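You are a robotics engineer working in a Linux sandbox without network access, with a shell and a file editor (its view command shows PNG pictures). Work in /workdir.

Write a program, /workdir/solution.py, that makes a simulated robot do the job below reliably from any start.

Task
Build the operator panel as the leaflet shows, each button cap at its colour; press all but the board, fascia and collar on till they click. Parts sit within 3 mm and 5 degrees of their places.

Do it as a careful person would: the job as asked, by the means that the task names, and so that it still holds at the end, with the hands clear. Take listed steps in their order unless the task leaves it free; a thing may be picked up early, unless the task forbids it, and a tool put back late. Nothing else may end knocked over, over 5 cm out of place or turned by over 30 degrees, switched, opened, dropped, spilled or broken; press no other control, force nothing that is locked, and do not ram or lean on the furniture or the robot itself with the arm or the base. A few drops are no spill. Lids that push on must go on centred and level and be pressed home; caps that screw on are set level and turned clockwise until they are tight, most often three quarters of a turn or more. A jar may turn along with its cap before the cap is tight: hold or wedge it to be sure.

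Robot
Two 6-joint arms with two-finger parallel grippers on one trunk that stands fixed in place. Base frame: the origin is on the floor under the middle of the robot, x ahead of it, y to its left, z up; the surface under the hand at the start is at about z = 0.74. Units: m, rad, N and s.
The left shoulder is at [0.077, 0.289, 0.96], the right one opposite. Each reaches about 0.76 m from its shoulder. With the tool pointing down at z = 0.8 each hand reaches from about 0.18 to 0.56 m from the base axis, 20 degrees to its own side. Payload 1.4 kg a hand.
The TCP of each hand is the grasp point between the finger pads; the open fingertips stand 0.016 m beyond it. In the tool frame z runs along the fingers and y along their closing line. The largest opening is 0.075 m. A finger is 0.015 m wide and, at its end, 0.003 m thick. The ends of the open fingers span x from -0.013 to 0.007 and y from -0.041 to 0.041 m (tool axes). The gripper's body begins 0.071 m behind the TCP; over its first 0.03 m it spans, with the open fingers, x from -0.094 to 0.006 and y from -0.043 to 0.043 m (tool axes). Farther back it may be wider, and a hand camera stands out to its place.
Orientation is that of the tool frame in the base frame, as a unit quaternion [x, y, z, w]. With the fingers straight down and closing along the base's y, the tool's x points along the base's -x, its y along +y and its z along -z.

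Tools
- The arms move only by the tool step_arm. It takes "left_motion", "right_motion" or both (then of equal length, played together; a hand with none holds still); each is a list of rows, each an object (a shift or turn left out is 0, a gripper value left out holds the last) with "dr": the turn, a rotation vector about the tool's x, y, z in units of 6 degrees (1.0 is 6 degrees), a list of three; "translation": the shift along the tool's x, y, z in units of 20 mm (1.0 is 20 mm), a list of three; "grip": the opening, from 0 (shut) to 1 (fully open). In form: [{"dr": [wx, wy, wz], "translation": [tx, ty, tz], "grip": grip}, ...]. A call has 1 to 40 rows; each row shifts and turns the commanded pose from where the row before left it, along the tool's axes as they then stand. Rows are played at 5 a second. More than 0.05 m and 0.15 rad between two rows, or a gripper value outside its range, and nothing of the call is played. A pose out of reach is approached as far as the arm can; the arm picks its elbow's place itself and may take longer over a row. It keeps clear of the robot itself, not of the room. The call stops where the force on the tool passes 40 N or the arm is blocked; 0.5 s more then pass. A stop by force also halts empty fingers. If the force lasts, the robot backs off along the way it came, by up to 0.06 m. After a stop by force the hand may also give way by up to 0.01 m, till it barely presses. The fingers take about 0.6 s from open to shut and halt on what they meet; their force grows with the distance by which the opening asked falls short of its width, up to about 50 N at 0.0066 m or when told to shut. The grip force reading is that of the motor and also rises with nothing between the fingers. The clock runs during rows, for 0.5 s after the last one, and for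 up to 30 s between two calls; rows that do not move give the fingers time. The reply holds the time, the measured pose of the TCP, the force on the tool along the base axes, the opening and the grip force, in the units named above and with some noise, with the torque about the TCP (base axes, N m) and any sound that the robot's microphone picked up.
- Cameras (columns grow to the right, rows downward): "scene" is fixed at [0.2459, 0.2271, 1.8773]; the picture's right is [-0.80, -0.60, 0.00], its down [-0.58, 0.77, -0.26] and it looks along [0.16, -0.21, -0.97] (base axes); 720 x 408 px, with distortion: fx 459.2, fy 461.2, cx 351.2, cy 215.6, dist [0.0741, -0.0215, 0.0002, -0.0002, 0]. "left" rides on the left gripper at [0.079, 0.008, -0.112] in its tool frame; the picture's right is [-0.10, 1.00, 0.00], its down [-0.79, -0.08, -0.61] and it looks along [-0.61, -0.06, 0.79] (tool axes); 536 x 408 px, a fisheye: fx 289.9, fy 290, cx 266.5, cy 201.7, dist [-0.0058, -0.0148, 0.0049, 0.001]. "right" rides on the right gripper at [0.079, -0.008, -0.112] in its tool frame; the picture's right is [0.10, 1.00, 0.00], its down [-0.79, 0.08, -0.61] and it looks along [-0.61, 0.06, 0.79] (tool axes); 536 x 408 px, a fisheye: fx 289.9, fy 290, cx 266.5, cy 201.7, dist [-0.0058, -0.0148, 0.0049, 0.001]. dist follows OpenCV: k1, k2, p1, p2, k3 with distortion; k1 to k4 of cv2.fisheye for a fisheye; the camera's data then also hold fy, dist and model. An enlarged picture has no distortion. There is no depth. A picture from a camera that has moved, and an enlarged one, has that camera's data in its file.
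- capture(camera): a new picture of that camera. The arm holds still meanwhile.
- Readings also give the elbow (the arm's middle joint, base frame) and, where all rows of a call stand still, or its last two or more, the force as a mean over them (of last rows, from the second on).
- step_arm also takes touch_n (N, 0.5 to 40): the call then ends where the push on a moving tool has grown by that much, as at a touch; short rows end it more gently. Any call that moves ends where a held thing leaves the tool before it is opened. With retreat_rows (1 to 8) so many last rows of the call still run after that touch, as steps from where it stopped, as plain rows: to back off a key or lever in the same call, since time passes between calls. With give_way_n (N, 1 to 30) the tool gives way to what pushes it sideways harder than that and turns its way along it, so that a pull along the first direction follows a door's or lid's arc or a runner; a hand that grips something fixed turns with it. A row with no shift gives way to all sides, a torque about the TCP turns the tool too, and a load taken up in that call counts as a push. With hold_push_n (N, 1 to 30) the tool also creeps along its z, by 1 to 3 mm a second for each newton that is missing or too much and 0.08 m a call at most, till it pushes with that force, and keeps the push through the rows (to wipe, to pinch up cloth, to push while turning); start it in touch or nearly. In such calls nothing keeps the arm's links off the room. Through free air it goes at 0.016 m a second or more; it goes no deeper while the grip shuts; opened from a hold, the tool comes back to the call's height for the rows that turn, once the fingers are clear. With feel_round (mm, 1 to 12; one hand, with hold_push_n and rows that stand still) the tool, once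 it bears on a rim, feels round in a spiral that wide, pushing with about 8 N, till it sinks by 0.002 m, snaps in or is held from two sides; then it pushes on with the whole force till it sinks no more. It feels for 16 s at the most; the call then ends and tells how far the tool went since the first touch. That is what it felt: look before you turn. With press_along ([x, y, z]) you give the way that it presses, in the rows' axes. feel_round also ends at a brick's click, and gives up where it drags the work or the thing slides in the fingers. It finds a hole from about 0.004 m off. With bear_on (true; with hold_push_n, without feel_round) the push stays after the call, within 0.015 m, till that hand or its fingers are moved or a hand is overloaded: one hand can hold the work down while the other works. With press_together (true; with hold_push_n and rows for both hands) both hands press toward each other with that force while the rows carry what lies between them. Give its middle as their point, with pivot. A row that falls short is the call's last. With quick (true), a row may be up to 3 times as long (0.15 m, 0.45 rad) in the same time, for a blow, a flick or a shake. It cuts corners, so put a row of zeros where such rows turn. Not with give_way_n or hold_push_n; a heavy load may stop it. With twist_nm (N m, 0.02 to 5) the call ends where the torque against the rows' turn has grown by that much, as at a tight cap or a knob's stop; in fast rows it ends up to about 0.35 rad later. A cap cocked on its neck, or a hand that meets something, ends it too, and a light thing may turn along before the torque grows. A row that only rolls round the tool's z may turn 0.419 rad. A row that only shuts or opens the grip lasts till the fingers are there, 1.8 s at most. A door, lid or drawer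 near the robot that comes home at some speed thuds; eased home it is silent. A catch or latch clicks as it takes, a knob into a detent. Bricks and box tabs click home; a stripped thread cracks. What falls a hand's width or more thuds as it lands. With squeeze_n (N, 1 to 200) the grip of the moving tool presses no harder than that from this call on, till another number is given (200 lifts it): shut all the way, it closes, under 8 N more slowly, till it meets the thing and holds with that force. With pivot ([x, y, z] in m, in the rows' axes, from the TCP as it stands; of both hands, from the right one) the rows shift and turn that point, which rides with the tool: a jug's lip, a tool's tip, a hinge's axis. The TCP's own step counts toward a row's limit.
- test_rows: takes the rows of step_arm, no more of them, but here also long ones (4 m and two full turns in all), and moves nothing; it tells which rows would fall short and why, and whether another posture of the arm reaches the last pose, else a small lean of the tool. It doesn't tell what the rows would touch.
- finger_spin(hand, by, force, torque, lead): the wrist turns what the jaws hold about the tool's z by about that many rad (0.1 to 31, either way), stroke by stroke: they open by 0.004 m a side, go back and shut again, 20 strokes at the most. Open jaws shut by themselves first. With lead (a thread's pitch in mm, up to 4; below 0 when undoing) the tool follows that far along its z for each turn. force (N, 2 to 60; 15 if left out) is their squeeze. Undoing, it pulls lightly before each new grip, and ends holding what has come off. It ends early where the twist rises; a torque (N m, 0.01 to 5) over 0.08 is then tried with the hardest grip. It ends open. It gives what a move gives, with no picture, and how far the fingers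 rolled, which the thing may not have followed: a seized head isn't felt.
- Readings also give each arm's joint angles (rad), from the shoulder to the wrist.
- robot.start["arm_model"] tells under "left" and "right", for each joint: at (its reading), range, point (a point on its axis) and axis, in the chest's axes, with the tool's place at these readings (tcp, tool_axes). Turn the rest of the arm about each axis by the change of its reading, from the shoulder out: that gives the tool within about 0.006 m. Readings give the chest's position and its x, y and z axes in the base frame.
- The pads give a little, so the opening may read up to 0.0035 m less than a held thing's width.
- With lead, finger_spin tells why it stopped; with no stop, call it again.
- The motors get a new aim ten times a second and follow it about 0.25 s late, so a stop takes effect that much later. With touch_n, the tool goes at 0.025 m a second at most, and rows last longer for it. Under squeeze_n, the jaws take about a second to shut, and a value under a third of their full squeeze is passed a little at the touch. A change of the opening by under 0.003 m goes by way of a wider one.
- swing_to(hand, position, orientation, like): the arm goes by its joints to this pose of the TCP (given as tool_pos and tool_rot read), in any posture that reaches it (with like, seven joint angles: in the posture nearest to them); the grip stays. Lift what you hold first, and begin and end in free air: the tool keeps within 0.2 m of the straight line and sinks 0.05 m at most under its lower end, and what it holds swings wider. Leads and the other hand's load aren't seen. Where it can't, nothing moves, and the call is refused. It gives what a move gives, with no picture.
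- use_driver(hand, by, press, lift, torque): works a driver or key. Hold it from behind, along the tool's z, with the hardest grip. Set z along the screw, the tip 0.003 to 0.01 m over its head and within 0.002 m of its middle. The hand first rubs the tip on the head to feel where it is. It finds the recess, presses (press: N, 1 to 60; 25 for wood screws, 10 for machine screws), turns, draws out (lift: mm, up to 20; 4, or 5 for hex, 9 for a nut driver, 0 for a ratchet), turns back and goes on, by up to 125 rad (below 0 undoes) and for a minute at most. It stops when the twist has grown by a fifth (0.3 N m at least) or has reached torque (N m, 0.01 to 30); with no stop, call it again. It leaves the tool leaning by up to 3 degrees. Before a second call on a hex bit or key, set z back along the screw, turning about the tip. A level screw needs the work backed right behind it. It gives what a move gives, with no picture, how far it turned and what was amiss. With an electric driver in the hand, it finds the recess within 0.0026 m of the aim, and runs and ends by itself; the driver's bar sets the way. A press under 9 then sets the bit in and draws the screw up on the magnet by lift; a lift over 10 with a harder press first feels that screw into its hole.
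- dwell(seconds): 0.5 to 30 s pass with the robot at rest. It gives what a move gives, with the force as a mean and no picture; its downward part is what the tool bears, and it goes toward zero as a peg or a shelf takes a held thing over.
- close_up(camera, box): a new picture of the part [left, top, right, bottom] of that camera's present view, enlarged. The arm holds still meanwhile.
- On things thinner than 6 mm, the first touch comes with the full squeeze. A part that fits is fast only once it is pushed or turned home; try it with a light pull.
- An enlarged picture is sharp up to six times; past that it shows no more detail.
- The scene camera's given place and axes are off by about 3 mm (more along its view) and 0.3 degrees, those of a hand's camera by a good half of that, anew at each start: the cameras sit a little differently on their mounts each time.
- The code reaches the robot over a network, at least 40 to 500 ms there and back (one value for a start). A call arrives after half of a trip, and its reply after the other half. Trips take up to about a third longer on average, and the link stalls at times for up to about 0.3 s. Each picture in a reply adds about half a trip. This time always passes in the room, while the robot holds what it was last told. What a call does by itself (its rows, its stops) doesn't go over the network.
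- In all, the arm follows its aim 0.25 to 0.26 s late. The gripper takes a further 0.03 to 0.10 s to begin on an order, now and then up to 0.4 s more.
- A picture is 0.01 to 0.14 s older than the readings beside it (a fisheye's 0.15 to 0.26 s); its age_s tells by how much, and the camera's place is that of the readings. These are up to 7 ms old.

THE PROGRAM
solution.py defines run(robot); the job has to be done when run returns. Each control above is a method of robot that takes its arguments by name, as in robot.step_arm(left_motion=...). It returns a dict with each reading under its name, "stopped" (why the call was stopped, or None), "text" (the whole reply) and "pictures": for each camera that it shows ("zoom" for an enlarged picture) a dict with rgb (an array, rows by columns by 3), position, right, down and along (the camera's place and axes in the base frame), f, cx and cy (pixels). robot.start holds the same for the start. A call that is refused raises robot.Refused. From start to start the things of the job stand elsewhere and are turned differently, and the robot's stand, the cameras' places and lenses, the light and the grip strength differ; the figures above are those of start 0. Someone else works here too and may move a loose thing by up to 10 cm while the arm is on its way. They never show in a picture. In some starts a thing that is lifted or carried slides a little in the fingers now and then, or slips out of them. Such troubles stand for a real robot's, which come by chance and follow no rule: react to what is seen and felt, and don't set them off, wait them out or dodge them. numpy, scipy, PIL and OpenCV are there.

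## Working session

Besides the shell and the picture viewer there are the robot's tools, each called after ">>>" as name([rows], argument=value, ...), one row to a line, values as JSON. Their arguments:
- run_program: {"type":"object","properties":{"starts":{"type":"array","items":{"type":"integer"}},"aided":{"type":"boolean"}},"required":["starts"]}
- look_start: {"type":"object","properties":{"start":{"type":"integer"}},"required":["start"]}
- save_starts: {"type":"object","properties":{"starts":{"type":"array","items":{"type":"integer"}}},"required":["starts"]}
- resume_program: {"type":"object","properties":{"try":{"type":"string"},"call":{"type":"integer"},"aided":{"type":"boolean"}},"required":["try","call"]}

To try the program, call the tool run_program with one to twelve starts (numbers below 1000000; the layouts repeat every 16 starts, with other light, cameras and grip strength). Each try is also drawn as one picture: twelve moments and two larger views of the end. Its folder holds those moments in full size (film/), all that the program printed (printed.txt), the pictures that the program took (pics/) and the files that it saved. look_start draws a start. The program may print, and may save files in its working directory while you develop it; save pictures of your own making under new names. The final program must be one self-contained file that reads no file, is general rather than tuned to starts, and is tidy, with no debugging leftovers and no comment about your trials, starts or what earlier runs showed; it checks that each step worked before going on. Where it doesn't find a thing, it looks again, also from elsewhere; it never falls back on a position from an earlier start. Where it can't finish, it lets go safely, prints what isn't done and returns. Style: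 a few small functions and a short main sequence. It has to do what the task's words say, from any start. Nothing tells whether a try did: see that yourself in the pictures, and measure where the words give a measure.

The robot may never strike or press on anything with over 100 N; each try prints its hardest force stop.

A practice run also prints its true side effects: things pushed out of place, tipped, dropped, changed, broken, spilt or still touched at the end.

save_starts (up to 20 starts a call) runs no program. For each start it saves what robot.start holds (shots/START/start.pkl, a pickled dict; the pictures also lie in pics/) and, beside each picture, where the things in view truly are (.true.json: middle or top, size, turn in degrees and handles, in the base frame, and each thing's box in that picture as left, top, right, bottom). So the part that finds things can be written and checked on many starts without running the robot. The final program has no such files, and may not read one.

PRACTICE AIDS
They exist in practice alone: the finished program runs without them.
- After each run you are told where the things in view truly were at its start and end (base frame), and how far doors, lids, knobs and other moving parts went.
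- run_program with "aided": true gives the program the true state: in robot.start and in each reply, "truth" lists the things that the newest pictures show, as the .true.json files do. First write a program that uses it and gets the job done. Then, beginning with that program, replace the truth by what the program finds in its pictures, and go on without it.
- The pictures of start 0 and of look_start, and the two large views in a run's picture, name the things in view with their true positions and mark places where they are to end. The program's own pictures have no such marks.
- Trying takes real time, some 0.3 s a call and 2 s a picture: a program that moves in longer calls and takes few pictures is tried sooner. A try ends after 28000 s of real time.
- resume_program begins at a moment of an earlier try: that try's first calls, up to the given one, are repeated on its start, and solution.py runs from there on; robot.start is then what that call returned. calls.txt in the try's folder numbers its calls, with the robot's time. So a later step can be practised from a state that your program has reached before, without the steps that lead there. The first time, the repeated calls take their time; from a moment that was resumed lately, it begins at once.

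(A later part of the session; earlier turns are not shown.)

>>> run_program(starts=[1,3,5,9])

```text
start 1: the program ran to its end; ended at 1099 s after 623 calls; force stops 1, the hardest at 40 N; side effects: none; picture: runs/023_start1/film.png
truly, at the start (base frame, m): green circuit board middle [0.522, 0.46, 0.767], turned -92.0 degrees; black fascia middle [0.473, -0.214, 0.747], turned -89.0 degrees; yellow collar middle [0.246, -0.122, 0.744], turned 31.0 degrees; orange relay middle [0.422, 0.5, 0.749], turned -80.0 degrees; orange relay middle [0.558, 0.231, 0.749], turned -174.0 degrees; blue screen middle [0.363, 0.333, 0.747], turned -137.0 degrees; grey push rivet middle [0.209, 0.51, 0.753], turned 63.0 degrees; grey push rivet middle [0.305, 0.05, 0.753], turned -36.0 degrees; grey push rivet middle [0.295, 0.28, 0.753], turned 141.0 degrees; grey push rivet middle [0.22, -0.046, 0.753], turned 40.0 degrees; white glass window middle [0.234, 0.363, 0.747], turned 23.0 degrees; green button cap middle [0.345, -0.123, 0.748], turned -157.0 degrees; blue button cap middle [0.268, -0.301, 0.748], turned 11.0 degrees; white button cap middle [0.224, 0.011, 0.748], turned 4.0 degrees; orange button cap middle [0.304, -0.106, 0.748], turned 117.0 degrees; yellow button cap middle [0.347, -0.307, 0.748], turned 36.0 degrees
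truly, at the end (base frame, m): green circuit board middle [0.415, 0.151, 0.779], turned -89.0 degrees; black fascia middle [0.414, 0.15, 0.781], turned -90.0 degrees; yellow collar middle [0.433, 0.076, 0.792], turned 91.0 degrees; orange relay middle [0.395, 0.198, 0.768], turned -89.0 degrees; orange relay middle [0.396, 0.106, 0.768], turned 91.0 degrees; blue screen middle [0.436, 0.163, 0.77], turned 91.0 degrees; grey push rivet middle [0.477, 0.258, 0.786], turned 35.0 degrees; grey push rivet middle [0.478, 0.042, 0.786], turned -23.0 degrees; grey push rivet middle [0.352, 0.042, 0.786], turned 99.0 degrees; grey push rivet middle [0.351, 0.258, 0.786], turned 39.0 degrees; white glass window middle [0.436, 0.162, 0.79], turned -90.0 degrees; green button cap middle [0.367, 0.22, 0.797], turned -117.0 degrees; blue button cap middle [0.367, 0.192, 0.797], turned 26.0 degrees; white button cap middle [0.367, 0.164, 0.797], turned -53.0 degrees; orange button cap middle [0.368, 0.136, 0.797], turned 117.0 degrees; yellow button cap middle [0.368, 0.108, 0.797], turned 95.0 degrees
the left arm was stopped: stopped in row 2 (left hand): the force on the tool passed its limit at 40 N (the readings are from after the stop); the commanded pose is now the measured one; looking again
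The panel is built.
calls 623 real 1645 wait 1581

start 3: the program ran to its end; ended at 2476 s after 1312 calls; force stops 1, the hardest at 40 N; side effects: none; picture: runs/023_start3/film.png
truly, at the start (base frame, m): green circuit board middle [0.627, 0.417, 0.767], turned -159.0 degrees; black fascia middle [0.519, -0.226, 0.747], turned 82.0 degrees; yellow collar middle [0.275, -0.304, 0.744], turned 46.0 degrees; orange relay middle [0.604, 0.084, 0.749], turned 26.0 degrees; orange relay middle [0.281, 0.169, 0.749], turned -78.0 degrees; blue screen middle [0.459, 0.303, 0.747], turned -29.0 degrees; grey push rivet middle [0.406, 0.2, 0.753], turned 101.0 degrees; grey push rivet middle [0.281, 0.254, 0.753], turned -63.0 degrees; grey push rivet middle [0.267, 0.063, 0.753], turned -21.0 degrees; grey push rivet middle [0.628, 0.137, 0.753], turned -120.0 degrees; white glass window middle [0.434, 0.516, 0.747], turned 118.0 degrees; green button cap middle [0.369, -0.298, 0.748], turned -85.0 degrees; blue button cap middle [0.271, -0.414, 0.748], turned 60.0 degrees; white button cap middle [0.388, -0.155, 0.748], turned 11.0 degrees; orange button cap middle [0.328, -0.232, 0.748], turned 24.0 degrees; yellow button cap middle [0.41, -0.403, 0.748], turned 48.0 degrees
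truly, at the end (base frame, m): green circuit board middle [0.464, 0.049, 0.779], turned -90.0 degrees; black fascia middle [0.465, 0.049, 0.781], turned -90.0 degrees; yellow collar middle [0.275, -0.304, 0.744], turned 46.0 degrees; orange relay middle [0.445, 0.097, 0.768], turned 90.0 degrees; orange relay middle [0.445, 0.005, 0.768], turned -90.0 degrees; blue screen middle [0.486, 0.061, 0.77], turned -90.0 degrees; grey push rivet middle [0.528, 0.158, 0.786], turned 103.0 degrees; grey push rivet middle [0.402, 0.158, 0.786], turned -80.0 degrees; grey push rivet middle [0.402, -0.058, 0.786], turned -50.0 degrees; grey push rivet middle [0.528, -0.058, 0.786], turned -148.0 degrees; white glass window middle [0.487, 0.061, 0.79], turned -90.0 degrees; green button cap middle [0.43, -0.024, 0.8], turned -22.0 degrees; blue button cap middle [0.417, 0.091, 0.797], turned -153.0 degrees; white button cap middle [0.417, 0.063, 0.797], turned 30.0 degrees; orange button cap middle [0.417, 0.035, 0.797], turned 58.0 degrees; yellow button cap middle [0.417, 0.007, 0.797], turned 127.0 degrees
the green cap does not sit in its place; looking again
the green cap is not where it was; looking again
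the housing is not where it was; looking again
no cap can be brought to its place; looking again
no cap can be brought to its place; looking again
no cap can be brought to its place; looking again
no cap can be brought to its place; looking again
no cap can be brought to its place; looking again
Stopped: no cap can be brought to its place
Not fitted: green cap, knob, knob, collar, mushroom
calls 1312 real 3146 wait 3004

start 5: the program ran to its end; ended at 1475 s after 841 calls; force stops 0; side effects: none; picture: runs/023_start5/film.png
truly, at the start (base frame, m): green circuit board middle [0.637, 0.398, 0.767], turned 44.0 degrees; black fascia middle [0.647, -0.313, 0.747], turned 11.0 degrees; yellow collar middle [0.338, -0.382, 0.744], turned -8.0 degrees; orange relay middle [0.658, 0.135, 0.749], turned -15.0 degrees; orange relay middle [0.313, 0.108, 0.749], turned -95.0 degrees; blue screen middle [0.364, 0.371, 0.747], turned 119.0 degrees; grey push rivet middle [0.569, 0.196, 0.753], turned -159.0 degrees; grey push rivet middle [0.531, 0.248, 0.753], turned -180.0 degrees; grey push rivet middle [0.565, -0.142, 0.753], turned -55.0 degrees; grey push rivet middle [0.4, -0.056, 0.753], turned 162.0 degrees; white glass window middle [0.414, 0.239, 0.747], turned -81.0 degrees; green button cap middle [0.325, -0.293, 0.748], turned 142.0 degrees; blue button cap middle [0.486, -0.307, 0.748], turned 46.0 degrees; white button cap middle [0.343, -0.084, 0.748], turned -41.0 degrees; orange button cap middle [0.446, -0.175, 0.748], turned 52.0 degrees; yellow button cap middle [0.433, -0.304, 0.748], turned -142.0 degrees
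truly, at the end (base frame, m): green circuit board middle [0.515, 0.05, 0.779], turned -90.0 degrees; black fascia middle [0.515, 0.05, 0.781], turned -90.0 degrees; yellow collar middle [0.533, -0.025, 0.792], turned 45.0 degrees; orange relay middle [0.495, 0.006, 0.768], turned -90.0 degrees; orange relay middle [0.496, 0.098, 0.768], turned -91.0 degrees; blue screen middle [0.537, 0.062, 0.77], turned 90.0 degrees; grey push rivet middle [0.578, 0.158, 0.786], turned -171.0 degrees; grey push rivet middle [0.452, 0.158, 0.786], turned 169.0 degrees; grey push rivet middle [0.578, -0.058, 0.786], turned -39.0 degrees; grey push rivet middle [0.452, -0.058, 0.786], turned 152.0 degrees; white glass window middle [0.537, 0.062, 0.79], turned -90.0 degrees; green button cap middle [0.467, -0.02, 0.797], turned 173.0 degrees; blue button cap middle [0.468, 0.092, 0.797], turned 102.0 degrees; white button cap middle [0.468, 0.064, 0.797], turned -18.0 degrees; orange button cap middle [0.468, 0.036, 0.797], turned 93.0 degrees; yellow button cap middle [0.468, 0.008, 0.797], turned -83.0 degrees
the relay did not go into its place; looking again
the window is not where it was; looking again
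the fascia is not seen in the hand; looking again
the fascia is not seen in the hand; looking again
the green cap does not sit in its place; looking again
The panel is built.
calls 841 real 2169 wait 2084

start 9: the program ran to its end; ended at 2016 s after 1086 calls; force stops 0; side effects: none; picture: runs/023_start9/film.png
truly, at the start (base frame, m): green circuit board middle [0.656, 0.435, 0.767], turned -16.0 degrees; black fascia middle [0.575, -0.276, 0.747], turned -92.0 degrees; yellow collar middle [0.356, -0.241, 0.744], turned -127.0 degrees; orange relay middle [0.507, 0.216, 0.749], turned -152.0 degrees; orange relay middle [0.472, 0.305, 0.749], turned -109.0 degrees; blue screen middle [0.379, 0.158, 0.747], turned -179.0 degrees; grey push rivet middle [0.407, 0.276, 0.753], turned -140.0 degrees; grey push rivet middle [0.411, 0.232, 0.753], turned 36.0 degrees; grey push rivet middle [0.544, 0.299, 0.753], turned 95.0 degrees; grey push rivet middle [0.514, -0.115, 0.753], turned 173.0 degrees; white glass window middle [0.47, 0.404, 0.747], turned 109.0 degrees; green button cap middle [0.46, -0.197, 0.748], turned -126.0 degrees; blue button cap middle [0.415, -0.365, 0.748], turned 123.0 degrees; white button cap middle [0.422, -0.099, 0.748], turned -74.0 degrees; orange button cap middle [0.421, -0.263, 0.748], turned 34.0 degrees; yellow button cap middle [0.406, -0.328, 0.748], turned 94.0 degrees
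truly, at the end (base frame, m): green circuit board middle [0.515, 0.05, 0.779], turned -90.0 degrees; black fascia middle [0.515, 0.05, 0.781], turned -90.0 degrees; yellow collar middle [0.356, -0.241, 0.744], turned -127.0 degrees; orange relay middle [0.496, 0.098, 0.768], turned -90.0 degrees; orange relay middle [0.496, 0.006, 0.768], turned -90.0 degrees; blue screen middle [0.537, 0.062, 0.77], turned -90.0 degrees; grey push rivet middle [0.451, 0.158, 0.786], turned -162.0 degrees; grey push rivet middle [0.577, 0.158, 0.786], turned 33.0 degrees; grey push rivet middle [0.578, -0.058, 0.786], turned 34.0 degrees; grey push rivet middle [0.452, -0.058, 0.786], turned 171.0 degrees; white glass window middle [0.537, 0.062, 0.79], turned 90.0 degrees; green button cap middle [0.468, -0.02, 0.797], turned -103.0 degrees; blue button cap middle [0.468, 0.092, 0.797], turned 172.0 degrees; white button cap middle [0.468, 0.064, 0.797], turned -53.0 degrees; orange button cap middle [0.468, 0.036, 0.797], turned 84.0 degrees; yellow button cap middle [0.468, 0.008, 0.797], turned 137.0 degrees
the board is not where it was; looking again
the screen was not gripped; looking again
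the housing is not where it was; looking again
the knob does not sit in its place; looking again
the knob is not where it was; looking again
no knob can be brought to its place; looking again
no knob can be brought to its place; looking again
no knob can be brought to its place; looking again
Stopped: no knob can be brought to its place
Not fitted: knob, collar, mushroom
calls 1086 real 2574 wait 2460
```

```bash
cd /workdir; cat runs/023_start1/log.txt | cut -c1-130
```

```text
@138 surveyed
@138 
===== 138 board l p10 w34 [500. 452.] -> [407. 139.] FINAL
  sight 141 q0.90 -0.1 1.3 0.5 -0.2
  sight 144 q0.93 -0.3 0.1 0.5 0.0
  picked w33.0 -0.2 1.3 0.0
  hold 150 q0.93 0.1 -0.1 -0.1 0.2 0.1 -0.0
  shift 150 q0.99 0.7 -0.5 0.4 | -0.0 -0.0 0.0
   ! 156 stops so far: 1, the hardest at 40 N | stopped in row 2 (left hand): the force on the tool passed its limit at 40 N (the 
  RECOVER 156 the left arm was stopped: stopped in row 2 (left hand): the force on the tool passed its limit at 40 N (the readings
   ! 157 stops so far: 1, the hardest at 40 N
   ! 158 stops so far: 1, the hardest at 40 N
   ! 159 stops so far: 1, the hardest at 40 N
  hold 160 q0.90 -0.7 -0.0 -4.5 -0.8 6.2 -1.5
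   ! 161 stops so far: 1, the hardest at 40 N
   ! 162 stops so far: 1, the hardest at 40 N
  lined -0.9 0.1 3.7 -0.2 0.1 0.2
   ! 163 stops so far: 1, the hardest at 40 N | stopped in row 4 (left hand): the force on the tool changed by as much as was aske
    163 touch 3.0 : 2.3 0.4 2.7 0.2 -0.5 -0.1 F 0.0 1.1 -0.1 
   ! 164 stops so far: 1, the hardest at 40 N
    164 press 3.7 1.0 0.0 : 2.1 -0.4 1.3 0.1 -0.5 0.1 F 0.3 -0.1 1.5 
   ! 165 stops so far: 1, the hardest at 40 N | stopped in row 3 (left hand): the force on the tool changed by as much as was aske
    165 touch 3.0 : 1.9 -0.5 1.2 -0.0 -0.4 0.1 F -0.7 -0.5 0.1 
   ! 166 stops so far: 1, the hardest at 40 N
   ! 167 stops so far: 1, the hardest at 40 N
   ! 168 stops so far: 1, the hardest at 40 N
   ! 169 stops so far: 1, the hardest at 40 N
===== 170 board l p10 w34 [488. 372.] -> [406. 139.] FINAL
   ! 171 stops so far: 1, the hardest at 40 N
   ! 172 stops so far: 1, the hardest at 40 N
  sight 173 q0.92 -0.5 1.7 0.5 0.3
   ! 174 stops so far: 1, the hardest at 40 N
   ! 175 stops so far: 1, the hardest at 40 N
   ! 176 stops so far: 1, the hardest at 40 N
  sight 177 q0.92 0.3 0.4 0.4 -0.1
   ! 178 stops so far: 1, the hardest at 40 N
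   ! 179 stops so far: 1, the hardest at 40 N
   ! 180 stops so far: 1, the hardest at 40 N
   ! 181 stops so far: 1, the hardest at 40 N
  picked w33.0 -0.4 -0.0 -0.0
   ! 182 stops so far: 1, the hardest at 40 N
   ! 183 stops so far: 1, the hardest at 40 N
  hold 184 q0.93 -0.1 -0.1 -0.2 0.1 -0.0 -0.1
  shift 184 q0.99 1.2 -1.1 0.5 | -0.0 -0.0 -0.0
   ! 185 stops so far: 1, the hardest at 40 N
   ! 186 stops so far: 1, the hardest at 40 N
   ! 187 stops so far: 1, the hardest at 40 N
  lined -0.6 -0.5 13.7 0.0 -0.0 -0.4
   ! 188 stops so far: 1, the hardest at 40 N | stopped in row 8 (left hand): the force on the tool changed by as much as was aske
    188 touch 3.0 : 0.7 0.1 0.4 -0.2 -0.1 -0.0 F -1.1 0.5 -0.5 
   ! 189 stops so far: 1, the hardest at 40 N
   ! 190 stops so far: 1, the hardest at 40 N
   ! 191 stops so far: 1, the hardest at 40 N
  shift 192 q0.95 0.0 0.6 0.7 | -0.0 -0.0 0.1
  inspect 192 q0.91 0.1 -0.0 0.3 -0.1 -0.0 -0.0
@192 
===== 192 screen l p5 w32 [348. 319.] -> [429. 152.] FINAL
   ! 193 stops so far: 1, the hardest at 40 N
   ! 194 stops so far: 1, the hardest at 40 N
  sight 195 q0.70 0.8 0.3 0.2 0.3
   ! 196 stops so far: 1, the hardest at 40 N
   ! 197 stops so far: 1, the hardest at 40 N
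  sight 198 q0.81 -0.2 0.3 0.6 -0.0
   ! 199 stops so far: 1, the hardest at 40 N
   ! 200 stops so far: 1, the hardest at 40 N
   ! 201 stops so far: 1, the hardest at 40 N
   ! 202 stops so far: 1, the hardest at 40 N
  picked w31.0 0.2 1.3 0.1
   ! 203 stops so far: 1, the hardest at 40 N
   ! 204 stops so far: 1, the hardest at 40 N
  hold 205 q0.83 0.4 0.1 -0.2 0.1 -0.8 0.2
  shift 205 q0.92 -1.3 -1.8 0.4 | 0.0 0.0 -0.2
   ! 206 stops so far: 1, the hardest at 40 N
   ! 207 stops so far: 1, the hardest at 40 N
   ! 208 stops so far: 1, the hardest at 40 N
   ! 209 stops so far: 1, the hardest at 40 N
   ! 210 stops so far: 1, the hardest at 40 N
   ! 211 stops so far: 1, the hardest at 40 N
  lined -0.1 0.1 7.3 0.1 -0.1 -0.2
   ! 212 stops so far: 1, the hardest at 40 N
    212 touch 3.0 : 0.2 -0.2 7.1 0.1 -0.1 -0.2 F 0.1 0.8 -0.3 
    213 press 8.0 8.0 0.0 : 0.6 1.3 1.0 0.1 -0.1 0.2 F -0.6 1.0 0.2 SNAP
   ! 214 stops so far: 1, the hardest at 40 N
   ! 215 stops so far: 1, the hardest at 40 N
@215 
===== 215 relay l p10 w22 [400. 489.] -> [385. 184.] FINAL
   ! 216 stops so far: 1, the hardest at 40 N
   ! 217 stops so far: 1, the hardest at 40 N
  sight 218 q0.94 -1.7 0.0 0.3 0.1
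   ! 219 stops so far: 1, the hardest at 40 N
   ! 220 stops so far: 1, the hardest at 40 N
   ! 221 stops so far: 1, the hardest at 40 N
  sight 222 q0.93 -0.4 0.2 0.0 -0.0
   ! 223 stops so far: 1, the hardest at 40 N
   ! 224 stops so far: 1, the hardest at 40 N
   ! 225 stops so far: 1, the hardest at 40 N
  picked w21.1 -0.5 -1.0 -0.1
   ! 226 stops so far: 1, the hardest at 40 N
   ! 227 stops so far: 1, the hardest at 40 N
  hold 228 q0.86 -0.2 -0.1 0.0 -0.1 1.4 0.2
  shift 228 q0.80 1.0 0.9 0.3 | 0.0 -0.0 0.0
   ! 229 stops so far: 1, the hardest at 40 N
   ! 230 stops so far: 1, the hardest at 40 N
   ! 231 stops so far: 1, the hardest at 40 N
   ! 232 stops so far: 1, the hardest at 40 N
   ! 233 stops so far: 1, the hardest at 40 N
  lined 0.2 -0.0 9.4 0.2 -0.2 -0.0
   ! 234 stops so far: 1, the hardest at 40 N
    234 touch 3.0 : 1.0 1.0 6.8 0.1 -0.3 0.1 F -1.1 0.7 2.1 
    235 press 7.8 12.0 0.0 : 1.3 0.9 -0.4 0.0 -0.1 0.2 F -0.8 -0.2 4.3 SNAP
   ! 236 stops so far: 1, the hardest at 40 N
   ! 237 stops so far: 1, the hardest at 40 N
@237 
===== 237 relay l p10 w18 [546. 226.] -> [390.  93.] FINAL
   ! 238 stops so far: 1, the hardest at 40 N
   ! 239 stops so far: 1, the hardest at 40 N
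  sight 240 q0.82 2.2 0.2 0.1 -0.2
   ! 241 stops so far: 1, the hardest at 40 N
   ! 242 stops so far: 1, the hardest at 40 N
   ! 243 stops so far: 1, the hardest at 40 N
   ! 244 stops so far: 1, the hardest at 40 N
  sight 245 q0.89 0.1 0.5 0.5 -0.2
   ! 246 stops so far: 1, the hardest at 40 N
   ! 247 stops so far: 1, the hardest at 40 N
   ! 248 stops so far: 1, the hardest at 40 N
  picked w17.0 0.2 -0.8 0.1
   ! 249 stops so far: 1, the hardest at 40 N
   ! 250 stops so far: 1, the hardest at 40 N
  hold 251 q0.87 -0.3 0.1 0.2 0.1 -0.9 -0.0
  shift 251 q0.78 -1.4 -1.1 -0.0 | 0.0 -0.0 -0.3
   ! 252 stops so far: 1, the hardest at 40 N
   ! 253 stops so far: 1, the hardest at 40 N
   ! 254 stops so far: 1, the hardest at 40 N
   ! 255 stops so far: 1, the hardest at 40 N
   ! 256 stops so far: 1, the hardest at 40 N
   ! 257 stops so far: 1, the hardest at 40 N
  lined -0.1 0.3 10.0 0.3 0.0 -0.0
   ! 258 stops so far: 1, the hardest at 40 N
    258 touch 3.0 : 1.2 0.3 7.7 0.1 -0.3 0.3 F 0.6 0.1 1.2 
    259 press 8.0 12.0 0.0 : 1.5 1.0 -0.2 -0.1 -0.4 0.3 F -0.4 -0.5 0.7 SNAP
   ! 260 stops so far: 1, the hardest at 40 N
   ! 261 stops so far: 1, the hardest at 40 N
@261 
===== 261 fascia l p45 w70 [ 480. -223.] -> [406. 137.] FINAL
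   ! 262 stops so far: 1, the hardest at 40 N
   ! 263 stops so far: 1, the hardest at 40 N
  sight 264 q0.68 1.4 0.2 0.7 -0.1
   ! 265 stops so far: 1, the hardest at 40 N
   ! 266 stops so far: 1, the hardest at 40 N
  sight 267 q0.75 -0.3 0.0 0.9 0.1
   ! 268 stops so far: 1, the hardest at 40 N
   ! 269 stops so far: 1, the hardest at 40 N
   ! 270 stops so far: 1, the hardest at 40 N
  picked w69.4 0.9 0.5 0.1
   ! 271 stops so far: 1, the hardest at 40 N
   ! 272 stops so far: 1, the hardest at 40 N
   ! 273 stops so far: 1, the hardest at 40 N
  hold 274 q0.84 0.2 -0.1 -0.2 0.3 0.0 -0.3
  shift 274 q0.80 0.5 0.9 1.3 | -0.0 0.0 0.2
   ! 275 stops so far: 1, the hardest at 40 N
   ! 276 stops so far: 1, the hardest at 40 N
   ! 277 stops so far: 1, the hardest at 40 N
   ! 278 stops so far: 1, the hardest at 40 N
   ! 279 stops so far: 1, the hardest at 40 N
  lined -0.3 0.3 29.8 0.0 0.0 0.0
   ! 280 stops so far: 1, the hardest at 40 N | stopped in row 12 (left hand): the force on the tool changed by as much as was ask
    280 touch 3.0 : 0.4 0.4 0.5 0.5 -0.0 0.0 F 0.0 0.3 -1.2 
   ! 281 stops so far: 1, the hardest at 40 N
   ! 282 stops so far: 1, the hardest at 40 N
   ! 283 stops so far: 1, the hardest at 40 N
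  shift 284 q0.73 -0.5 0.1 0.7 | -0.0 0.1 -0.0
  inspect 284 q0.89 -0.6 -0.3 0.2 -0.2 -0.0 -0.1
@284 
===== 284 rivet l p10 w14 [300.  34.] -> [474.  33.] FINAL
   ! 285 stops so far: 1, the hardest at 40 N
   ! 286 stops so far: 1, the hardest at 40 N
  sight 287 q0.98 0.8 -0.7 -0.2 0.0
   ! 288 stops so far: 1, the hardest at 40 N
   ! 289 stops so far: 1, the hardest at 40 N
   ! 290 stops so far: 1, the hardest at 40 N
  sight 291 q0.96 0.6 -0.2 -0.3 0.0
   ! 292 stops so far: 1, the hardest at 40 N
   ! 293 stops so far: 1, the hardest at 40 N
   ! 294 stops so far: 1, the hardest at 40 N
  picked w12.2 -0.5 -0.1 -0.0
   ! 295 stops so far: 1, the hardest at 40 N
   ! 296 stops so far: 1, the hardest at 40 N
  hold 297 q1.00 -0.5 -0.0 0.1 -0.4 0.2 0.1
  shift 297 q0.60 1.6 1.9 0.1 | 0.0 0.0 -0.0
   ! 298 stops so far: 1, the hardest at 40 N
   ! 299 stops so far: 1, the hardest at 40 N
   ! 300 stops so far: 1, the hardest at 40 N
   ! 301 stops so far: 1, the hardest at 40 N
   ! 302 stops so far: 1, the hardest at 40 N
   ! 303 stops so far: 1, the hardest at 40 N
  lined -0.9 0.1 16.2 -0.0 0.3 0.2
   ! 304 stops so far: 1, the hardest at 40 N
    304 touch 3.0 : 0.9 -0.8 8.3 -0.2 -0.3 0.2 F 1.4 0.4 0.1 
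    305 press 8.0 6.0 0.0 : 0.8 -1.1 0.2 -0.3 -0.0 -0.0 F -0.7 -0.3 0.2 SNAP
   ! 306 stops so far: 1, the hardest at 40 N
   ! 307 stops so far: 1, the hardest at 40 N
@307 
===== 307 rivet l p5 w14 [282. 264.] -> [349.  29.] FINAL
   ! 308 stops so far: 1, the hardest at 40 N
   ! 309 stops so far: 1, the hardest at 40 N
  sight 310 q0.95 0.8 0.2 -0.1 0.0
   ! 311 stops so far: 1, the hardest at 40 N
   ! 312 stops so far: 1, the hardest at 40 N
  sight 313 q0.92 0.6 -0.5 -0.5 0.0
   ! 314 stops so far: 1, the hardest at 40 N
   ! 315 stops so far: 1, the hardest at 40 N
   ! 316 stops so far: 1, the hardest at 40 N
  picked w12.2 0.9 0.6 0.3
   ! 317 stops so far: 1, the hardest at 40 N
   ! 318 stops so far: 1, the hardest at 40 N
  hold 319 q1.00 -0.4 -0.1 0.2 -0.0 0.1 0.0
  shift 319 q0.68 -0.3 -1.9 -1.0 | 0.0 -0.0 0.2
   ! 320 stops so far: 1, the hardest at 40 N
   ! 321 stops so far: 1, the hardest at 40 N
  lined -0.0 0.5 18.0 -0.0 0.1 0.1
   ! 322 stops so far: 1, the hardest at 40 N
    322 touch 3.0 : -0.4 -1.5 5.2 -0.1 -0.1 -0.2 F 0.2 0.5 1.4 
    323 press 6.2 6.0 0.0 : -0.1 -0.7 0.7 0.1 -0.2 -0.2 F -0.7 0.3 2.7 SNAP
   ! 324 stops so far: 1, the hardest at 40 N
   ! 325 stops so far: 1, the hardest at 40 N
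@325 
===== 325 rivet l p5 w14 [186. 490.] -> [464. 249.] FINAL
   ! 326 stops so far: 1, the hardest at 40 N
   ! 327 stops so far: 1, the hardest at 40 N
  sight 328 q0.89 0.5 1.0 -0.0 0.0
   ! 329 stops so far: 1, the hardest at 40 N
   ! 330 stops so far: 1, the hardest at 40 N
   ! 331 stops so far: 1, the hardest at 40 N
  sight 332 q0.87 0.6 -0.4 -0.3 -0.0
   ! 333 stops so far: 1, the hardest at 40 N
   ! 334 stops so far: 1, the hardest at 40 N
   ! 335 stops so far: 1, the hardest at 40 N
   ! 336 stops so far: 1, the hardest at 40 N
   ! 337 stops so far: 1, the hardest at 40 N
  picked w12.2 0.5 0.6 0.2
   ! 338 stops so far: 1, the hardest at 40 N
   ! 339 stops so far: 1, the hardest at 40 N
  hold 340 q0.94 0.0 -0.0 0.2 -0.1 0.5 -0.0
  shift 340 q0.64 -0.2 0.6 -0.2 | -0.1 -0.0 0.0
   ! 341 stops so far: 1, the hardest at 40 N
   ! 342 stops so far: 1, the hardest at 40 N
   ! 343 stops so far: 1, the hardest at 40 N
  lined -0.2 -0.3 19.1 0.1 0.2 0.0
   ! 344 stops so far: 1, the hardest at 40 N | stopped in row 6 (left hand): the force on the tool changed by as much as was aske
    344 touch 3.0 : 1.9 -1.1 13.6 -0.1 -0.4 0.1 F -0.4 -0.6 0.2 
   ! 345 stops so far: 1, the hardest at 40 N
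    345 press 8.0 6.0 0.0 : -0.1 -0.2 2.6 -0.2 -0.0 -0.2 F -0.5 0.9 0.1 
    346 press 3.6 11.0 0.0 : 1.2 -0.5 1.1 -0.1 -0.3 -0.2 F 2.6 0.0 -1.5 SNAP
   ! 347 stops so far: 1, the hardest at 40 N
   ! 348 stops so far: 1, the hardest at 40 N
@348 
===== 348 rivet l p0 w14 [220. -65.] -> [338. 243.] FINAL
   ! 349 stops so far: 1, the hardest at 40 N
   ! 350 stops so far: 1, the hardest at 40 N
  sight 351 q0.95 1.3 0.4 -0.0 0.0
   ! 352 stops so far: 1, the hardest at 40 N
   ! 353 stops so far: 1, the hardest at 40 N
  sight 354 q0.93 -0.5 -0.6 -0.5 0.0
   ! 355 stops so far: 1, the hardest at 40 N
   ! 356 stops so far: 1, the hardest at 40 N
   ! 357 stops so far: 1, the hardest at 40 N
  picked w12.2 -0.5 -0.2 0.3
   ! 358 stops so far: 1, the hardest at 40 N
   ! 359 stops so far: 1, the hardest at 40 N
  hold 360 q0.88 -0.8 -0.1 -0.3 0.1 0.3 -0.0
  shift 360 q0.60 0.4 0.4 -0.0 | -0.1 0.0 -0.0
   ! 361 stops so far: 1, the hardest at 40 N
   ! 362 stops so far: 1, the hardest at 40 N
   ! 363 stops so far: 1, the hardest at 40 N
   ! 364 stops so far: 1, the hardest at 40 N
   ! 365 stops so far: 1, the hardest at 40 N
  lined -0.5 -0.2 16.1 -0.1 0.1 0.2
   ! 366 stops so far: 1, the hardest at 40 N
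    366 touch 3.0 : 1.5 -0.1 7.0 -0.1 -0.3 0.0 F -0.6 0.4 0.3 
    367 press 8.0 6.0 0.0 : 1.1 0.3 -0.4 -0.1 -0.2 0.0 F -1.2 -0.7 2.9 SNAP
   ! 368 stops so far: 1, the hardest at 40 N
   ! 369 stops so far: 1, the hardest at 40 N
@369 
===== 369 window l p5 w48 [217. 344.] -> [428. 152.] FINAL
   ! 370 stops so far: 1, the hardest at 40 N
   ! 371 stops so far: 1, the hardest at 40 N
  sight 372 q1.00 0.9 0.5 0.1 0.1
   ! 373 stops so far: 1, the hardest at 40 N
   ! 374 stops so far: 1, the hardest at 40 N
   ! 375 stops so far: 1, the hardest at 40 N
  sight 376 q0.99 0.3 0.1 0.3 0.0
   ! 377 stops so far: 1, the hardest at 40 N
   ! 378 stops so far: 1, the hardest at 40 N
   ! 379 stops so far: 1, the hardest at 40 N
  picked w47.0 -0.2 -0.7 -0.1
   ! 380 stops so far: 1, the hardest at 40 N
   ! 381 stops so far: 1, the hardest at 40 N
  hold 382 q0.99 -0.1 -0.0 0.0 -0.0 -0.0 0.2
  shift 382 q0.82 -1.3 -0.5 0.6 | 0.0 -0.0 -0.1
   ! 383 stops so far: 1, the hardest at 40 N
   ! 384 stops so far: 1, the hardest at 40 N
   ! 385 stops so far: 1, the hardest at 40 N
  lined -0.6 0.3 8.9 0.3 0.5 0.0
   ! 386 stops so far: 1, the hardest at 40 N
    386 touch 3.0 : 0.5 -0.0 2.5 0.1 -0.1 -0.3 F 0.8 0.2 -0.4 
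    387 press 3.5 8.0 0.0 : 1.0 -0.0 0.8 0.1 -0.3 -0.1 F 0.9 -1.3 1.1 SNAP
   ! 388 stops so far: 1, the hardest at 40 N
   ! 389 stops so far: 1, the hardest at 40 N
@389 
   ! 390 stops so far: 1, the hardest at 40 N
   ! 391 stops so far: 1, the hardest at 40 N
  colours 392 green blue white orange yellow green
===== 392 yellow cap r p10 w18 [ 359. -322.] -> [361.  95.] FINAL
   ! 393 stops so far: 1, the hardest at 40 N
   ! 394 stops so far: 1, the hardest at 40 N
   ! 395 stops so far: 1, the hardest at 40 N
  sight 396 q0.93 0.9 0.8 1.9 -0.0
   ! 397 stops so far: 1, the hardest at 40 N
   ! 398 stops so far: 1, the hardest at 40 N
   ! 399 stops so far: 1, the hardest at 40 N
   ! 400 stops so far: 1, the hardest at 40 N
   ! 401 stops so far: 1, the hardest at 40 N
  sight 402 q0.98 0.2 -0.2 0.7 -0.0
   ! 403 stops so far: 1, the hardest at 40 N
   ! 404 stops so far: 1, the hardest at 40 N
   ! 405 stops so far: 1, the hardest at 40 N
   ! 406 stops so far: 1, the hardest at 40 N
   ! 407 stops so far: 1, the hardest at 40 N
  picked w16.6 0.3 0.5 0.2
   ! 408 stops so far: 1, the hardest at 40 N
   ! 409 stops so far: 1, the hardest at 40 N
  hold 410 q0.96 0.1 -0.0 -0.1 0.1 -0.3 -0.0
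  shift 410 q0.80 0.4 1.2 0.9 | 0.0 -0.1 0.1
   ! 411 stops so far: 1, the hardest at 40 N
   ! 412 stops so far: 1, the hardest at 40 N
   ! 413 stops so far: 1, the hardest at 40 N
   ! 414 stops so far: 1, the hardest at 40 N
   ! 415 stops so far: 1, the hardest at 40 N
   ! 416 stops so far: 1, the hardest at 40 N
  lined 0.0 -1.6 13.2 -0.1 0.3 -0.2
   ! 417 stops so far: 1, the hardest at 40 N | stopped in row 5 (right hand): the force on the tool changed by as much as was ask
    417 touch 3.0 : 0.2 -1.0 7.8 -0.3 0.1 -0.3 F -1.8 -3.4 -0.1 
    418 press 8.0 13.0 0.0 : 0.4 -1.2 -0.2 -0.0 0.4 -0.2 F -0.4 -0.7 -0.9 SNAP
   ! 419 stops so far: 1, the hardest at 40 N
   ! 420 stops so far: 1, the hardest at 40 N
@420 
===== 420 green cap l p10 w18 [ 349. -137.] -> [356. 208.] FINAL
   ! 421 stops so far: 1, the hardest at 40 N
   ! 422 stops so far: 1, the hardest at 40 N
   ! 423 stops so far: 1, the hardest at 40 N
   ! 424 stops so far: 1, the hardest at 40 N
  sight 425 q0.98 0.7 -0.4 1.3 -0.0
   ! 426 stops so far: 1, the hardest at 40 N
   ! 427 stops so far: 1, the hardest at 40 N
   ! 428 stops so far: 1, the hardest at 40 N
  sight 429 q0.97 -0.6 -0.4 0.9 -0.0
   ! 430 stops so far: 1, the hardest at 40 N
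   ! 431 stops so far: 1, the hardest at 40 N
   ! 432 stops so far: 1, the hardest at 40 N
  picked w16.6 0.2 -0.0 0.2
   ! 433 stops so far: 1, the hardest at 40 N
   ! 434 stops so far: 1, the hardest at 40 N
  hold 435 q1.00 -0.4 0.0 0.4 -0.1 -0.1 0.0
  shift 435 q0.72 0.7 -1.0 0.8 | -0.1 -0.1 0.1
   ! 436 stops so far: 1, the hardest at 40 N
   ! 437 stops so far: 1, the hardest at 40 N
   ! 438 stops so far: 1, the hardest at 40 N
  lined 0.0 0.2 14.2 -0.0 0.0 0.2
   ! 439 stops so far: 1, the hardest at 40 N
    439 touch 3.0 : -0.3 -0.3 4.6 -0.1 -0.1 -0.3 F -0.4 0.3 -0.3 
    440 press 5.6 13.0 0.0 : 0.0 -0.6 -0.2 0.1 -0.1 -0.4 F 0.3 0.5 3.5 SNAP
   ! 441 stops so far: 1, the hardest at 40 N
   ! 442 stops so far: 1, the hardest at 40 N
@442 
===== 442 green cap r p10 w18 [322. -74.] -> [363.  67.] FINAL
   ! 443 stops so far: 1, the hardest at 40 N
   ! 444 stops so far: 1, the hardest at 40 N
   ! 445 stops so far: 1, the hardest at 40 N
  sight 446 q0.89 0.5 0.7 1.0 0.0
   ! 447 stops so far: 1, the hardest at 40 N
   ! 448 stops so far: 1, the hardest at 40 N
  sight 449 q0.87 -0.5 0.2 0.8 -0.0
   ! 450 stops so far: 1, the hardest at 40 N
   ! 451 stops so far: 1, the hardest at 40 N
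   ! 452 stops so far: 1, the hardest at 40 N
   ! 453 stops so far: 1, the hardest at 40 N
  picked w16.6 0.2 0.9 0.0
   ! 454 stops so far: 1, the hardest at 40 N
   ! 455 stops so far: 1, the hardest at 40 N
  hold 456 q0.94 -0.5 -0.0 -0.0 -0.1 -0.5 0.0
  shift 456 q0.71 -1.7 0.7 0.7 | 0.1 -0.0 0.1
   ! 457 stops so far: 1, the hardest at 40 N
   ! 458 stops so far: 1, the hardest at 40 N
  lined -0.3 0.2 13.9 0.1 0.1 0.2
   ! 459 stops so far: 1, the hardest at 40 N
    459 touch 3.0 : -0.5 0.0 2.7 0.0 -0.0 0.1 F -0.8 -0.5 -0.1 
    460 press 3.7 13.0 0.0 : -0.0 -0.0 0.1 0.2 -0.1 0.1 F -0.9 0.1 -0.7 SNAP
   ! 461 stops so far: 1, the hardest at 40 N
   ! 462 stops so far: 1, the hardest at 40 N
@462 
===== 462 orange cap r p15 w18 [ 307. -122.] -> [359. 124.] FINAL
   ! 463 stops so far: 1, the hardest at 40 N
   ! 464 stops so far: 1, the hardest at 40 N
  sight 465 q0.95 0.6 0.1 1.5 -0.0
   ! 466 stops so far: 1, the hardest at 40 N
   ! 467 stops so far: 1, the hardest at 40 N
   ! 468 stops so far: 1, the hardest at 40 N
  sight 469 q0.98 -0.0 -0.4 0.2 0.0
   ! 470 stops so far: 1, the hardest at 40 N
   ! 471 stops so far: 1, the hardest at 40 N
   ! 472 stops so far: 1, the hardest at 40 N
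   ! 473 stops so far: 1, the hardest at 40 N
  picked w16.6 0.6 -0.2 0.1
   ! 474 stops so far: 1, the hardest at 40 N
   ! 475 stops so far: 1, the hardest at 40 N
  hold 476 q0.98 -0.4 -0.0 -0.3 -0.1 -0.3 0.0
  shift 476 q0.67 0.1 0.1 0.8 | 0.0 -0.1 -0.1
   ! 477 stops so far: 1, the hardest at 40 N
   ! 478 stops so far: 1, the hardest at 40 N
   ! 479 stops so far: 1, the hardest at 40 N
   ! 480 stops so far: 1, the hardest at 40 N
   ! 481 stops so far: 1, the hardest at 40 N
  lined -0.2 -0.3 13.0 -0.1 -0.2 0.1
   ! 482 stops so far: 1, the hardest at 40 N | stopped in row 2 (right hand): the force on the tool changed by as much as was ask
    482 touch 3.0 : 0.4 -0.4 12.5 -0.1 -0.1 -0.1 F -0.7 -0.2 -0.4 
   ! 483 stops so far: 1, the hardest at 40 N
    483 press 8.0 13.0 0.0 : -0.1 1.1 7.9 -0.1 -0.2 0.2 F -0.9 -1.8 -1.1 
   ! 484 stops so far: 1, the hardest at 40 N
    484 press 8.0 3.0 4.0 : 0.4 0.3 0.9 0.1 -0.2 0.3 F -0.4 -1.6 0.1 
    485 press 1.9 18.0 0.0 : 1.5 -1.1 -0.7 -0.0 -0.0 0.2 F -2.7 -3.9 0.7 SNAP
   ! 486 stops so far: 1, the hardest at 40 N
   ! 487 stops so far: 1, the hardest at 40 N
@487 
===== 487 white cap l p10 w18 [221.  -8.] -> [358. 152.] FINAL
   ! 488 stops so far: 1, the hardest at 40 N
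   ! 489 stops so far: 1, the hardest at 40 N
   ! 490 stops so far: 1, the hardest at 40 N
  sight 491 q1.00 -0.3 0.5 1.0 0.0
   ! 492 stops so far: 1, the hardest at 40 N
   ! 493 stops so far: 1, the hardest at 40 N
   ! 494 stops so far: 1, the hardest at 40 N
  sight 495 q0.89 -0.1 -0.5 0.5 0.0
   ! 496 stops so far: 1, the hardest at 40 N
   ! 497 stops so far: 1, the hardest at 40 N
   ! 498 stops so far: 1, the hardest at 40 N
  picked w16.6 1.3 -1.2 0.2
   ! 499 stops so far: 1, the hardest at 40 N
   ! 500 stops so far: 1, the hardest at 40 N
  hold 501 q0.84 -0.3 0.0 -0.1 0.0 0.1 -0.0
  shift 501 q0.86 0.8 0.3 0.8 | 0.0 -0.0 -0.2
   ! 502 stops so far: 1, the hardest at 40 N
   ! 503 stops so far: 1, the hardest at 40 N
   ! 504 stops so far: 1, the hardest at 40 N
   ! 505 stops so far: 1, the hardest at 40 N
   ! 506 stops so far: 1, the hardest at 40 N
   ! 507 stops so far: 1, the hardest at 40 N
  lined -0.8 0.4 12.2 0.2 0.3 -0.1
   ! 508 stops so far: 1, the hardest at 40 N | stopped in row 4 (left hand): the force on the tool changed by as much as was aske
    508 touch 3.0 : -0.7 -0.5 8.4 -0.2 -0.3 -0.0 F 0.8 -0.4 0.1 
    509 press 8.0 13.0 0.0 : -0.2 -0.5 0.1 -0.3 -0.3 -0.0 F 0.7 -0.2 -1.2 SNAP
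   ! 510 stops so far: 1, the hardest at 40 N
   ! 511 stops so far: 1, the hardest at 40 N
@511 
===== 511 blue cap l p40 w18 [ 280. -319.] -> [357. 180.] FINAL
   ! 512 stops so far: 1, the hardest at 40 N
   ! 513 stops so far: 1, the hardest at 40 N
  sight 514 q0.97 -0.5 -1.3 1.5 -0.0
   ! 515 stops so far: 1, the hardest at 40 N
   ! 516 stops so far: 1, the hardest at 40 N
   ! 517 stops so far: 1, the hardest at 40 N
   ! 518 stops so far: 1, the hardest at 40 N
   ! 519 stops so far: 1, the hardest at 40 N
   ! 520 stops so far: 1, the hardest at 40 N
  sight 521 q0.89 -0.3 -0.4 0.6 -0.0
   ! 522 stops so far: 1, the hardest at 40 N
   ! 523 stops so far: 1, the hardest at 40 N
   ! 524 stops so far: 1, the hardest at 40 N
   ! 525 stops so far: 1, the hardest at 40 N
  picked w16.6 0.1 0.6 0.2
   ! 526 stops so far: 1, the hardest at 40 N
   ! 527 stops so far: 1, the hardest at 40 N
   ! 528 stops so far: 1, the hardest at 40 N
  hold 529 q0.91 -0.1 0.1 -0.1 -0.0 -0.2 0.0
  shift 529 q0.58 0.1 -1.2 0.6 | 0.0 -0.1 0.2
   ! 530 stops so far: 1, the hardest at 40 N
   ! 531 stops so far: 1, the hardest at 40 N
   ! 532 stops so far: 1, the hardest at 40 N
   ! 533 stops so far: 1, the hardest at 40 N
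   ! 534 stops so far: 1, the hardest at 40 N
   ! 535 stops so far: 1, the hardest at 40 N
  lined -1.1 -0.0 12.2 0.1 0.2 -0.1
   ! 536 stops so far: 1, the hardest at 40 N | stopped in row 4 (left hand): the force on the tool changed by as much as was aske
    536 touch 3.0 : 1.7 -0.2 8.0 -0.0 -0.5 -0.0 F -0.6 -0.2 -0.7 
    537 press 8.0 13.0 0.0 : 0.4 0.7 0.0 0.2 -0.5 0.2 F 0.2 -0.7 -1.6 SNAP
   ! 538 stops so far: 1, the hardest at 40 N
   ! 539 stops so far: 1, the hardest at 40 N
@539 
===== 539 knob l p10 w22 [417. -31.] -> [394. 224.] FINAL
   ! 540 stops so far: 1, the hardest at 40 N
   ! 541 stops so far: 1, the hardest at 40 N
  sight 542 q0.95 0.9 -0.7 1.4 0.0
   ! 543 stops so far: 1, the hardest at 40 N
   ! 544 stops so far: 1, the hardest at 40 N
  sight 545 q0.95 -0.4 0.4 1.0 0.0
   ! 546 stops so far: 1, the hardest at 40 N
   ! 547 stops so far: 1, the hardest at 40 N
   ! 548 stops so far: 1, the hardest at 40 N
  picked w20.8 0.8 1.0 -0.2
   ! 549 stops so far: 1, the hardest at 40 N
   ! 550 stops so far: 1, the hardest at 40 N
  hold 551 q0.95 0.4 0.1 -0.1 -0.1 0.0 0.0
  shift 551 q0.70 0.5 0.1 0.5 | -0.0 0.0 0.0
   ! 552 stops so far: 1, the hardest at 40 N
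   ! 553 stops so far: 1, the hardest at 40 N
  lined -0.5 0.3 11.6 0.1 0.5 0.2
   ! 554 stops so far: 1, the hardest at 40 N | stopped in row 4 (left hand): the force on the tool changed by as much as was aske
    554 touch 3.0 : 0.0 -0.1 9.1 0.0 0.2 0.1 F -0.1 0.7 -0.4 
    555 press 8.0 10.0 0.0 : -0.8 0.3 0.8 0.1 0.5 0.1 F -0.4 0.4 0.0 SNAP
   ! 556 stops so far: 1, the hardest at 40 N
   ! 557 stops so far: 1, the hardest at 40 N
@557 
===== 557 knob l p10 w22 [371. -74.] -> [435. 226.] FINAL
   ! 558 stops so far: 1, the hardest at 40 N
   ! 559 stops so far: 1, the hardest at 40 N
  sight 560 q0.94 0.2 0.6 1.3 0.0
   ! 561 stops so far: 1, the hardest at 40 N
   ! 562 stops so far: 1, the hardest at 40 N
   ! 563 stops so far: 1, the hardest at 40 N
   ! 564 stops so far: 1, the hardest at 40 N
  sight 565 q0.96 -0.4 -0.1 0.9 0.0
   ! 566 stops so far: 1, the hardest at 40 N
   ! 567 stops so far: 1, the hardest at 40 N
   ! 568 stops so far: 1, the hardest at 40 N
   ! 569 stops so far: 1, the hardest at 40 N
  picked w20.8 -0.5 0.4 -0.3
   ! 570 stops so far: 1, the hardest at 40 N
   ! 571 stops so far: 1, the hardest at 40 N
  hold 572 q0.97 -0.3 0.0 -0.1 -0.0 0.0 0.0
  shift 572 q0.75 0.2 0.3 0.7 | 0.0 0.0 0.1
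   ! 573 stops so far: 1, the hardest at 40 N
   ! 574 stops so far: 1, the hardest at 40 N
  lined 0.0 0.0 13.9 -0.2 0.2 0.1
   ! 575 stops so far: 1, the hardest at 40 N | stopped in row 4 (left hand): the force on the tool changed by as much as was aske
    575 touch 3.0 : 0.9 0.1 9.7 -0.3 0.1 0.0 F 0.2 1.0 -0.1 
    576 press 8.0 10.0 0.0 : -0.9 1.2 0.9 0.1 0.1 0.0 F -0.1 0.6 0.6 SNAP
   ! 577 stops so far: 1, the hardest at 40 N
   ! 578 stops so far: 1, the hardest at 40 N
@578 
===== 578 collar l p10 w44 [ 249. -140.] -> [429.  65.] FINAL
   ! 579 stops so far: 1, the hardest at 40 N
   ! 580 stops so far: 1, the hardest at 40 N
  sight 581 q0.94 0.4 -0.5 1.1 0.0
   ! 582 stops so far: 1, the hardest at 40 N
   ! 583 stops so far: 1, the hardest at 40 N
   ! 584 stops so far: 1, the hardest at 40 N
  sight 585 q0.92 0.3 -0.8 0.1 -0.0
   ! 586 stops so far: 1, the hardest at 40 N
   ! 587 stops so far: 1, the hardest at 40 N
   ! 588 stops so far: 1, the hardest at 40 N
   ! 589 stops so far: 1, the hardest at 40 N
  picked w42.9 0.4 0.2 0.2
   ! 590 stops so far: 1, the hardest at 40 N
   ! 591 stops so far: 1, the hardest at 40 N
  hold 592 q0.71 0.1 -0.0 -0.1 -0.0 -0.1 0.0
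  shift 592 q0.98 -1.2 -0.9 0.9 | -0.0 0.0 -0.5
   ! 593 stops so far: 1, the hardest at 40 N
   ! 594 stops so far: 1, the hardest at 40 N
   ! 595 stops so far: 1, the hardest at 40 N
  lined -0.0 0.1 21.6 0.1 -0.1 -0.1
   ! 596 stops so far: 1, the hardest at 40 N | stopped in row 10 (left hand): the force on the tool changed by as much as was ask
    596 touch 3.0 : 0.2 0.1 0.4 0.1 0.0 -0.1 F 0.2 0.8 -0.2 
   ! 597 stops so far: 1, the hardest at 40 N
   ! 598 stops so far: 1, the hardest at 40 N
   ! 599 stops so far: 1, the hardest at 40 N
  shift 600 q0.76 0.4 -0.0 1.0 | -0.0 -0.0 0.2
  inspect 600 q0.92 -0.6 0.2 0.7 -0.1 -0.2 -0.1
@600 
===== 600 mushroom l p25 w36 [ 301. -232.] -> [428.  64.] FINAL
   ! 601 stops so far: 1, the hardest at 40 N
   ! 602 stops so far: 1, the hardest at 40 N
  sight 603 q0.97 -0.2 -0.3 1.4 -0.0
   ! 604 stops so far: 1, the hardest at 40 N
   ! 605 stops so far: 1, the hardest at 40 N
   ! 606 stops so far: 1, the hardest at 40 N
  sight 607 q0.96 0.1 0.5 0.1 -0.0
   ! 608 stops so far: 1, the hardest at 40 N
   ! 609 stops so far: 1, the hardest at 40 N
   ! 610 stops so far: 1, the hardest at 40 N
  picked w34.2 -1.0 -1.0 -0.2
   ! 611 stops so far: 1, the hardest at 40 N
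   ! 612 stops so far: 1, the hardest at 40 N
  hold 613 q0.93 0.1 0.0 -0.1 -0.0 0.1 0.0
  shift 613 q0.82 -0.0 1.2 0.4 | 0.0 -0.0 -0.2
   ! 614 stops so far: 1, the hardest at 40 N
   ! 615 stops so far: 1, the hardest at 40 N
   ! 616 stops so far: 1, the hardest at 40 N
   ! 617 stops so far: 1, the hardest at 40 N
   ! 618 stops so far: 1, the hardest at 40 N
  lined -0.1 0.4 11.9 0.2 0.0 -0.2
   ! 619 stops so far: 1, the hardest at 40 N
    619 touch 3.0 : 0.3 -0.4 7.3 -0.2 -0.2 0.1 F -1.6 0.5 0.6 
    620 press 8.0 15.0 0.0 : 0.5 -0.1 0.4 -0.2 -0.3 0.1 F -2.0 1.4 3.0 SNAP
   ! 621 stops so far: 1, the hardest at 40 N
   ! 622 stops so far: 1, the hardest at 40 N
@622 
   ! 623 stops so far: 1, the hardest at 40 N
```

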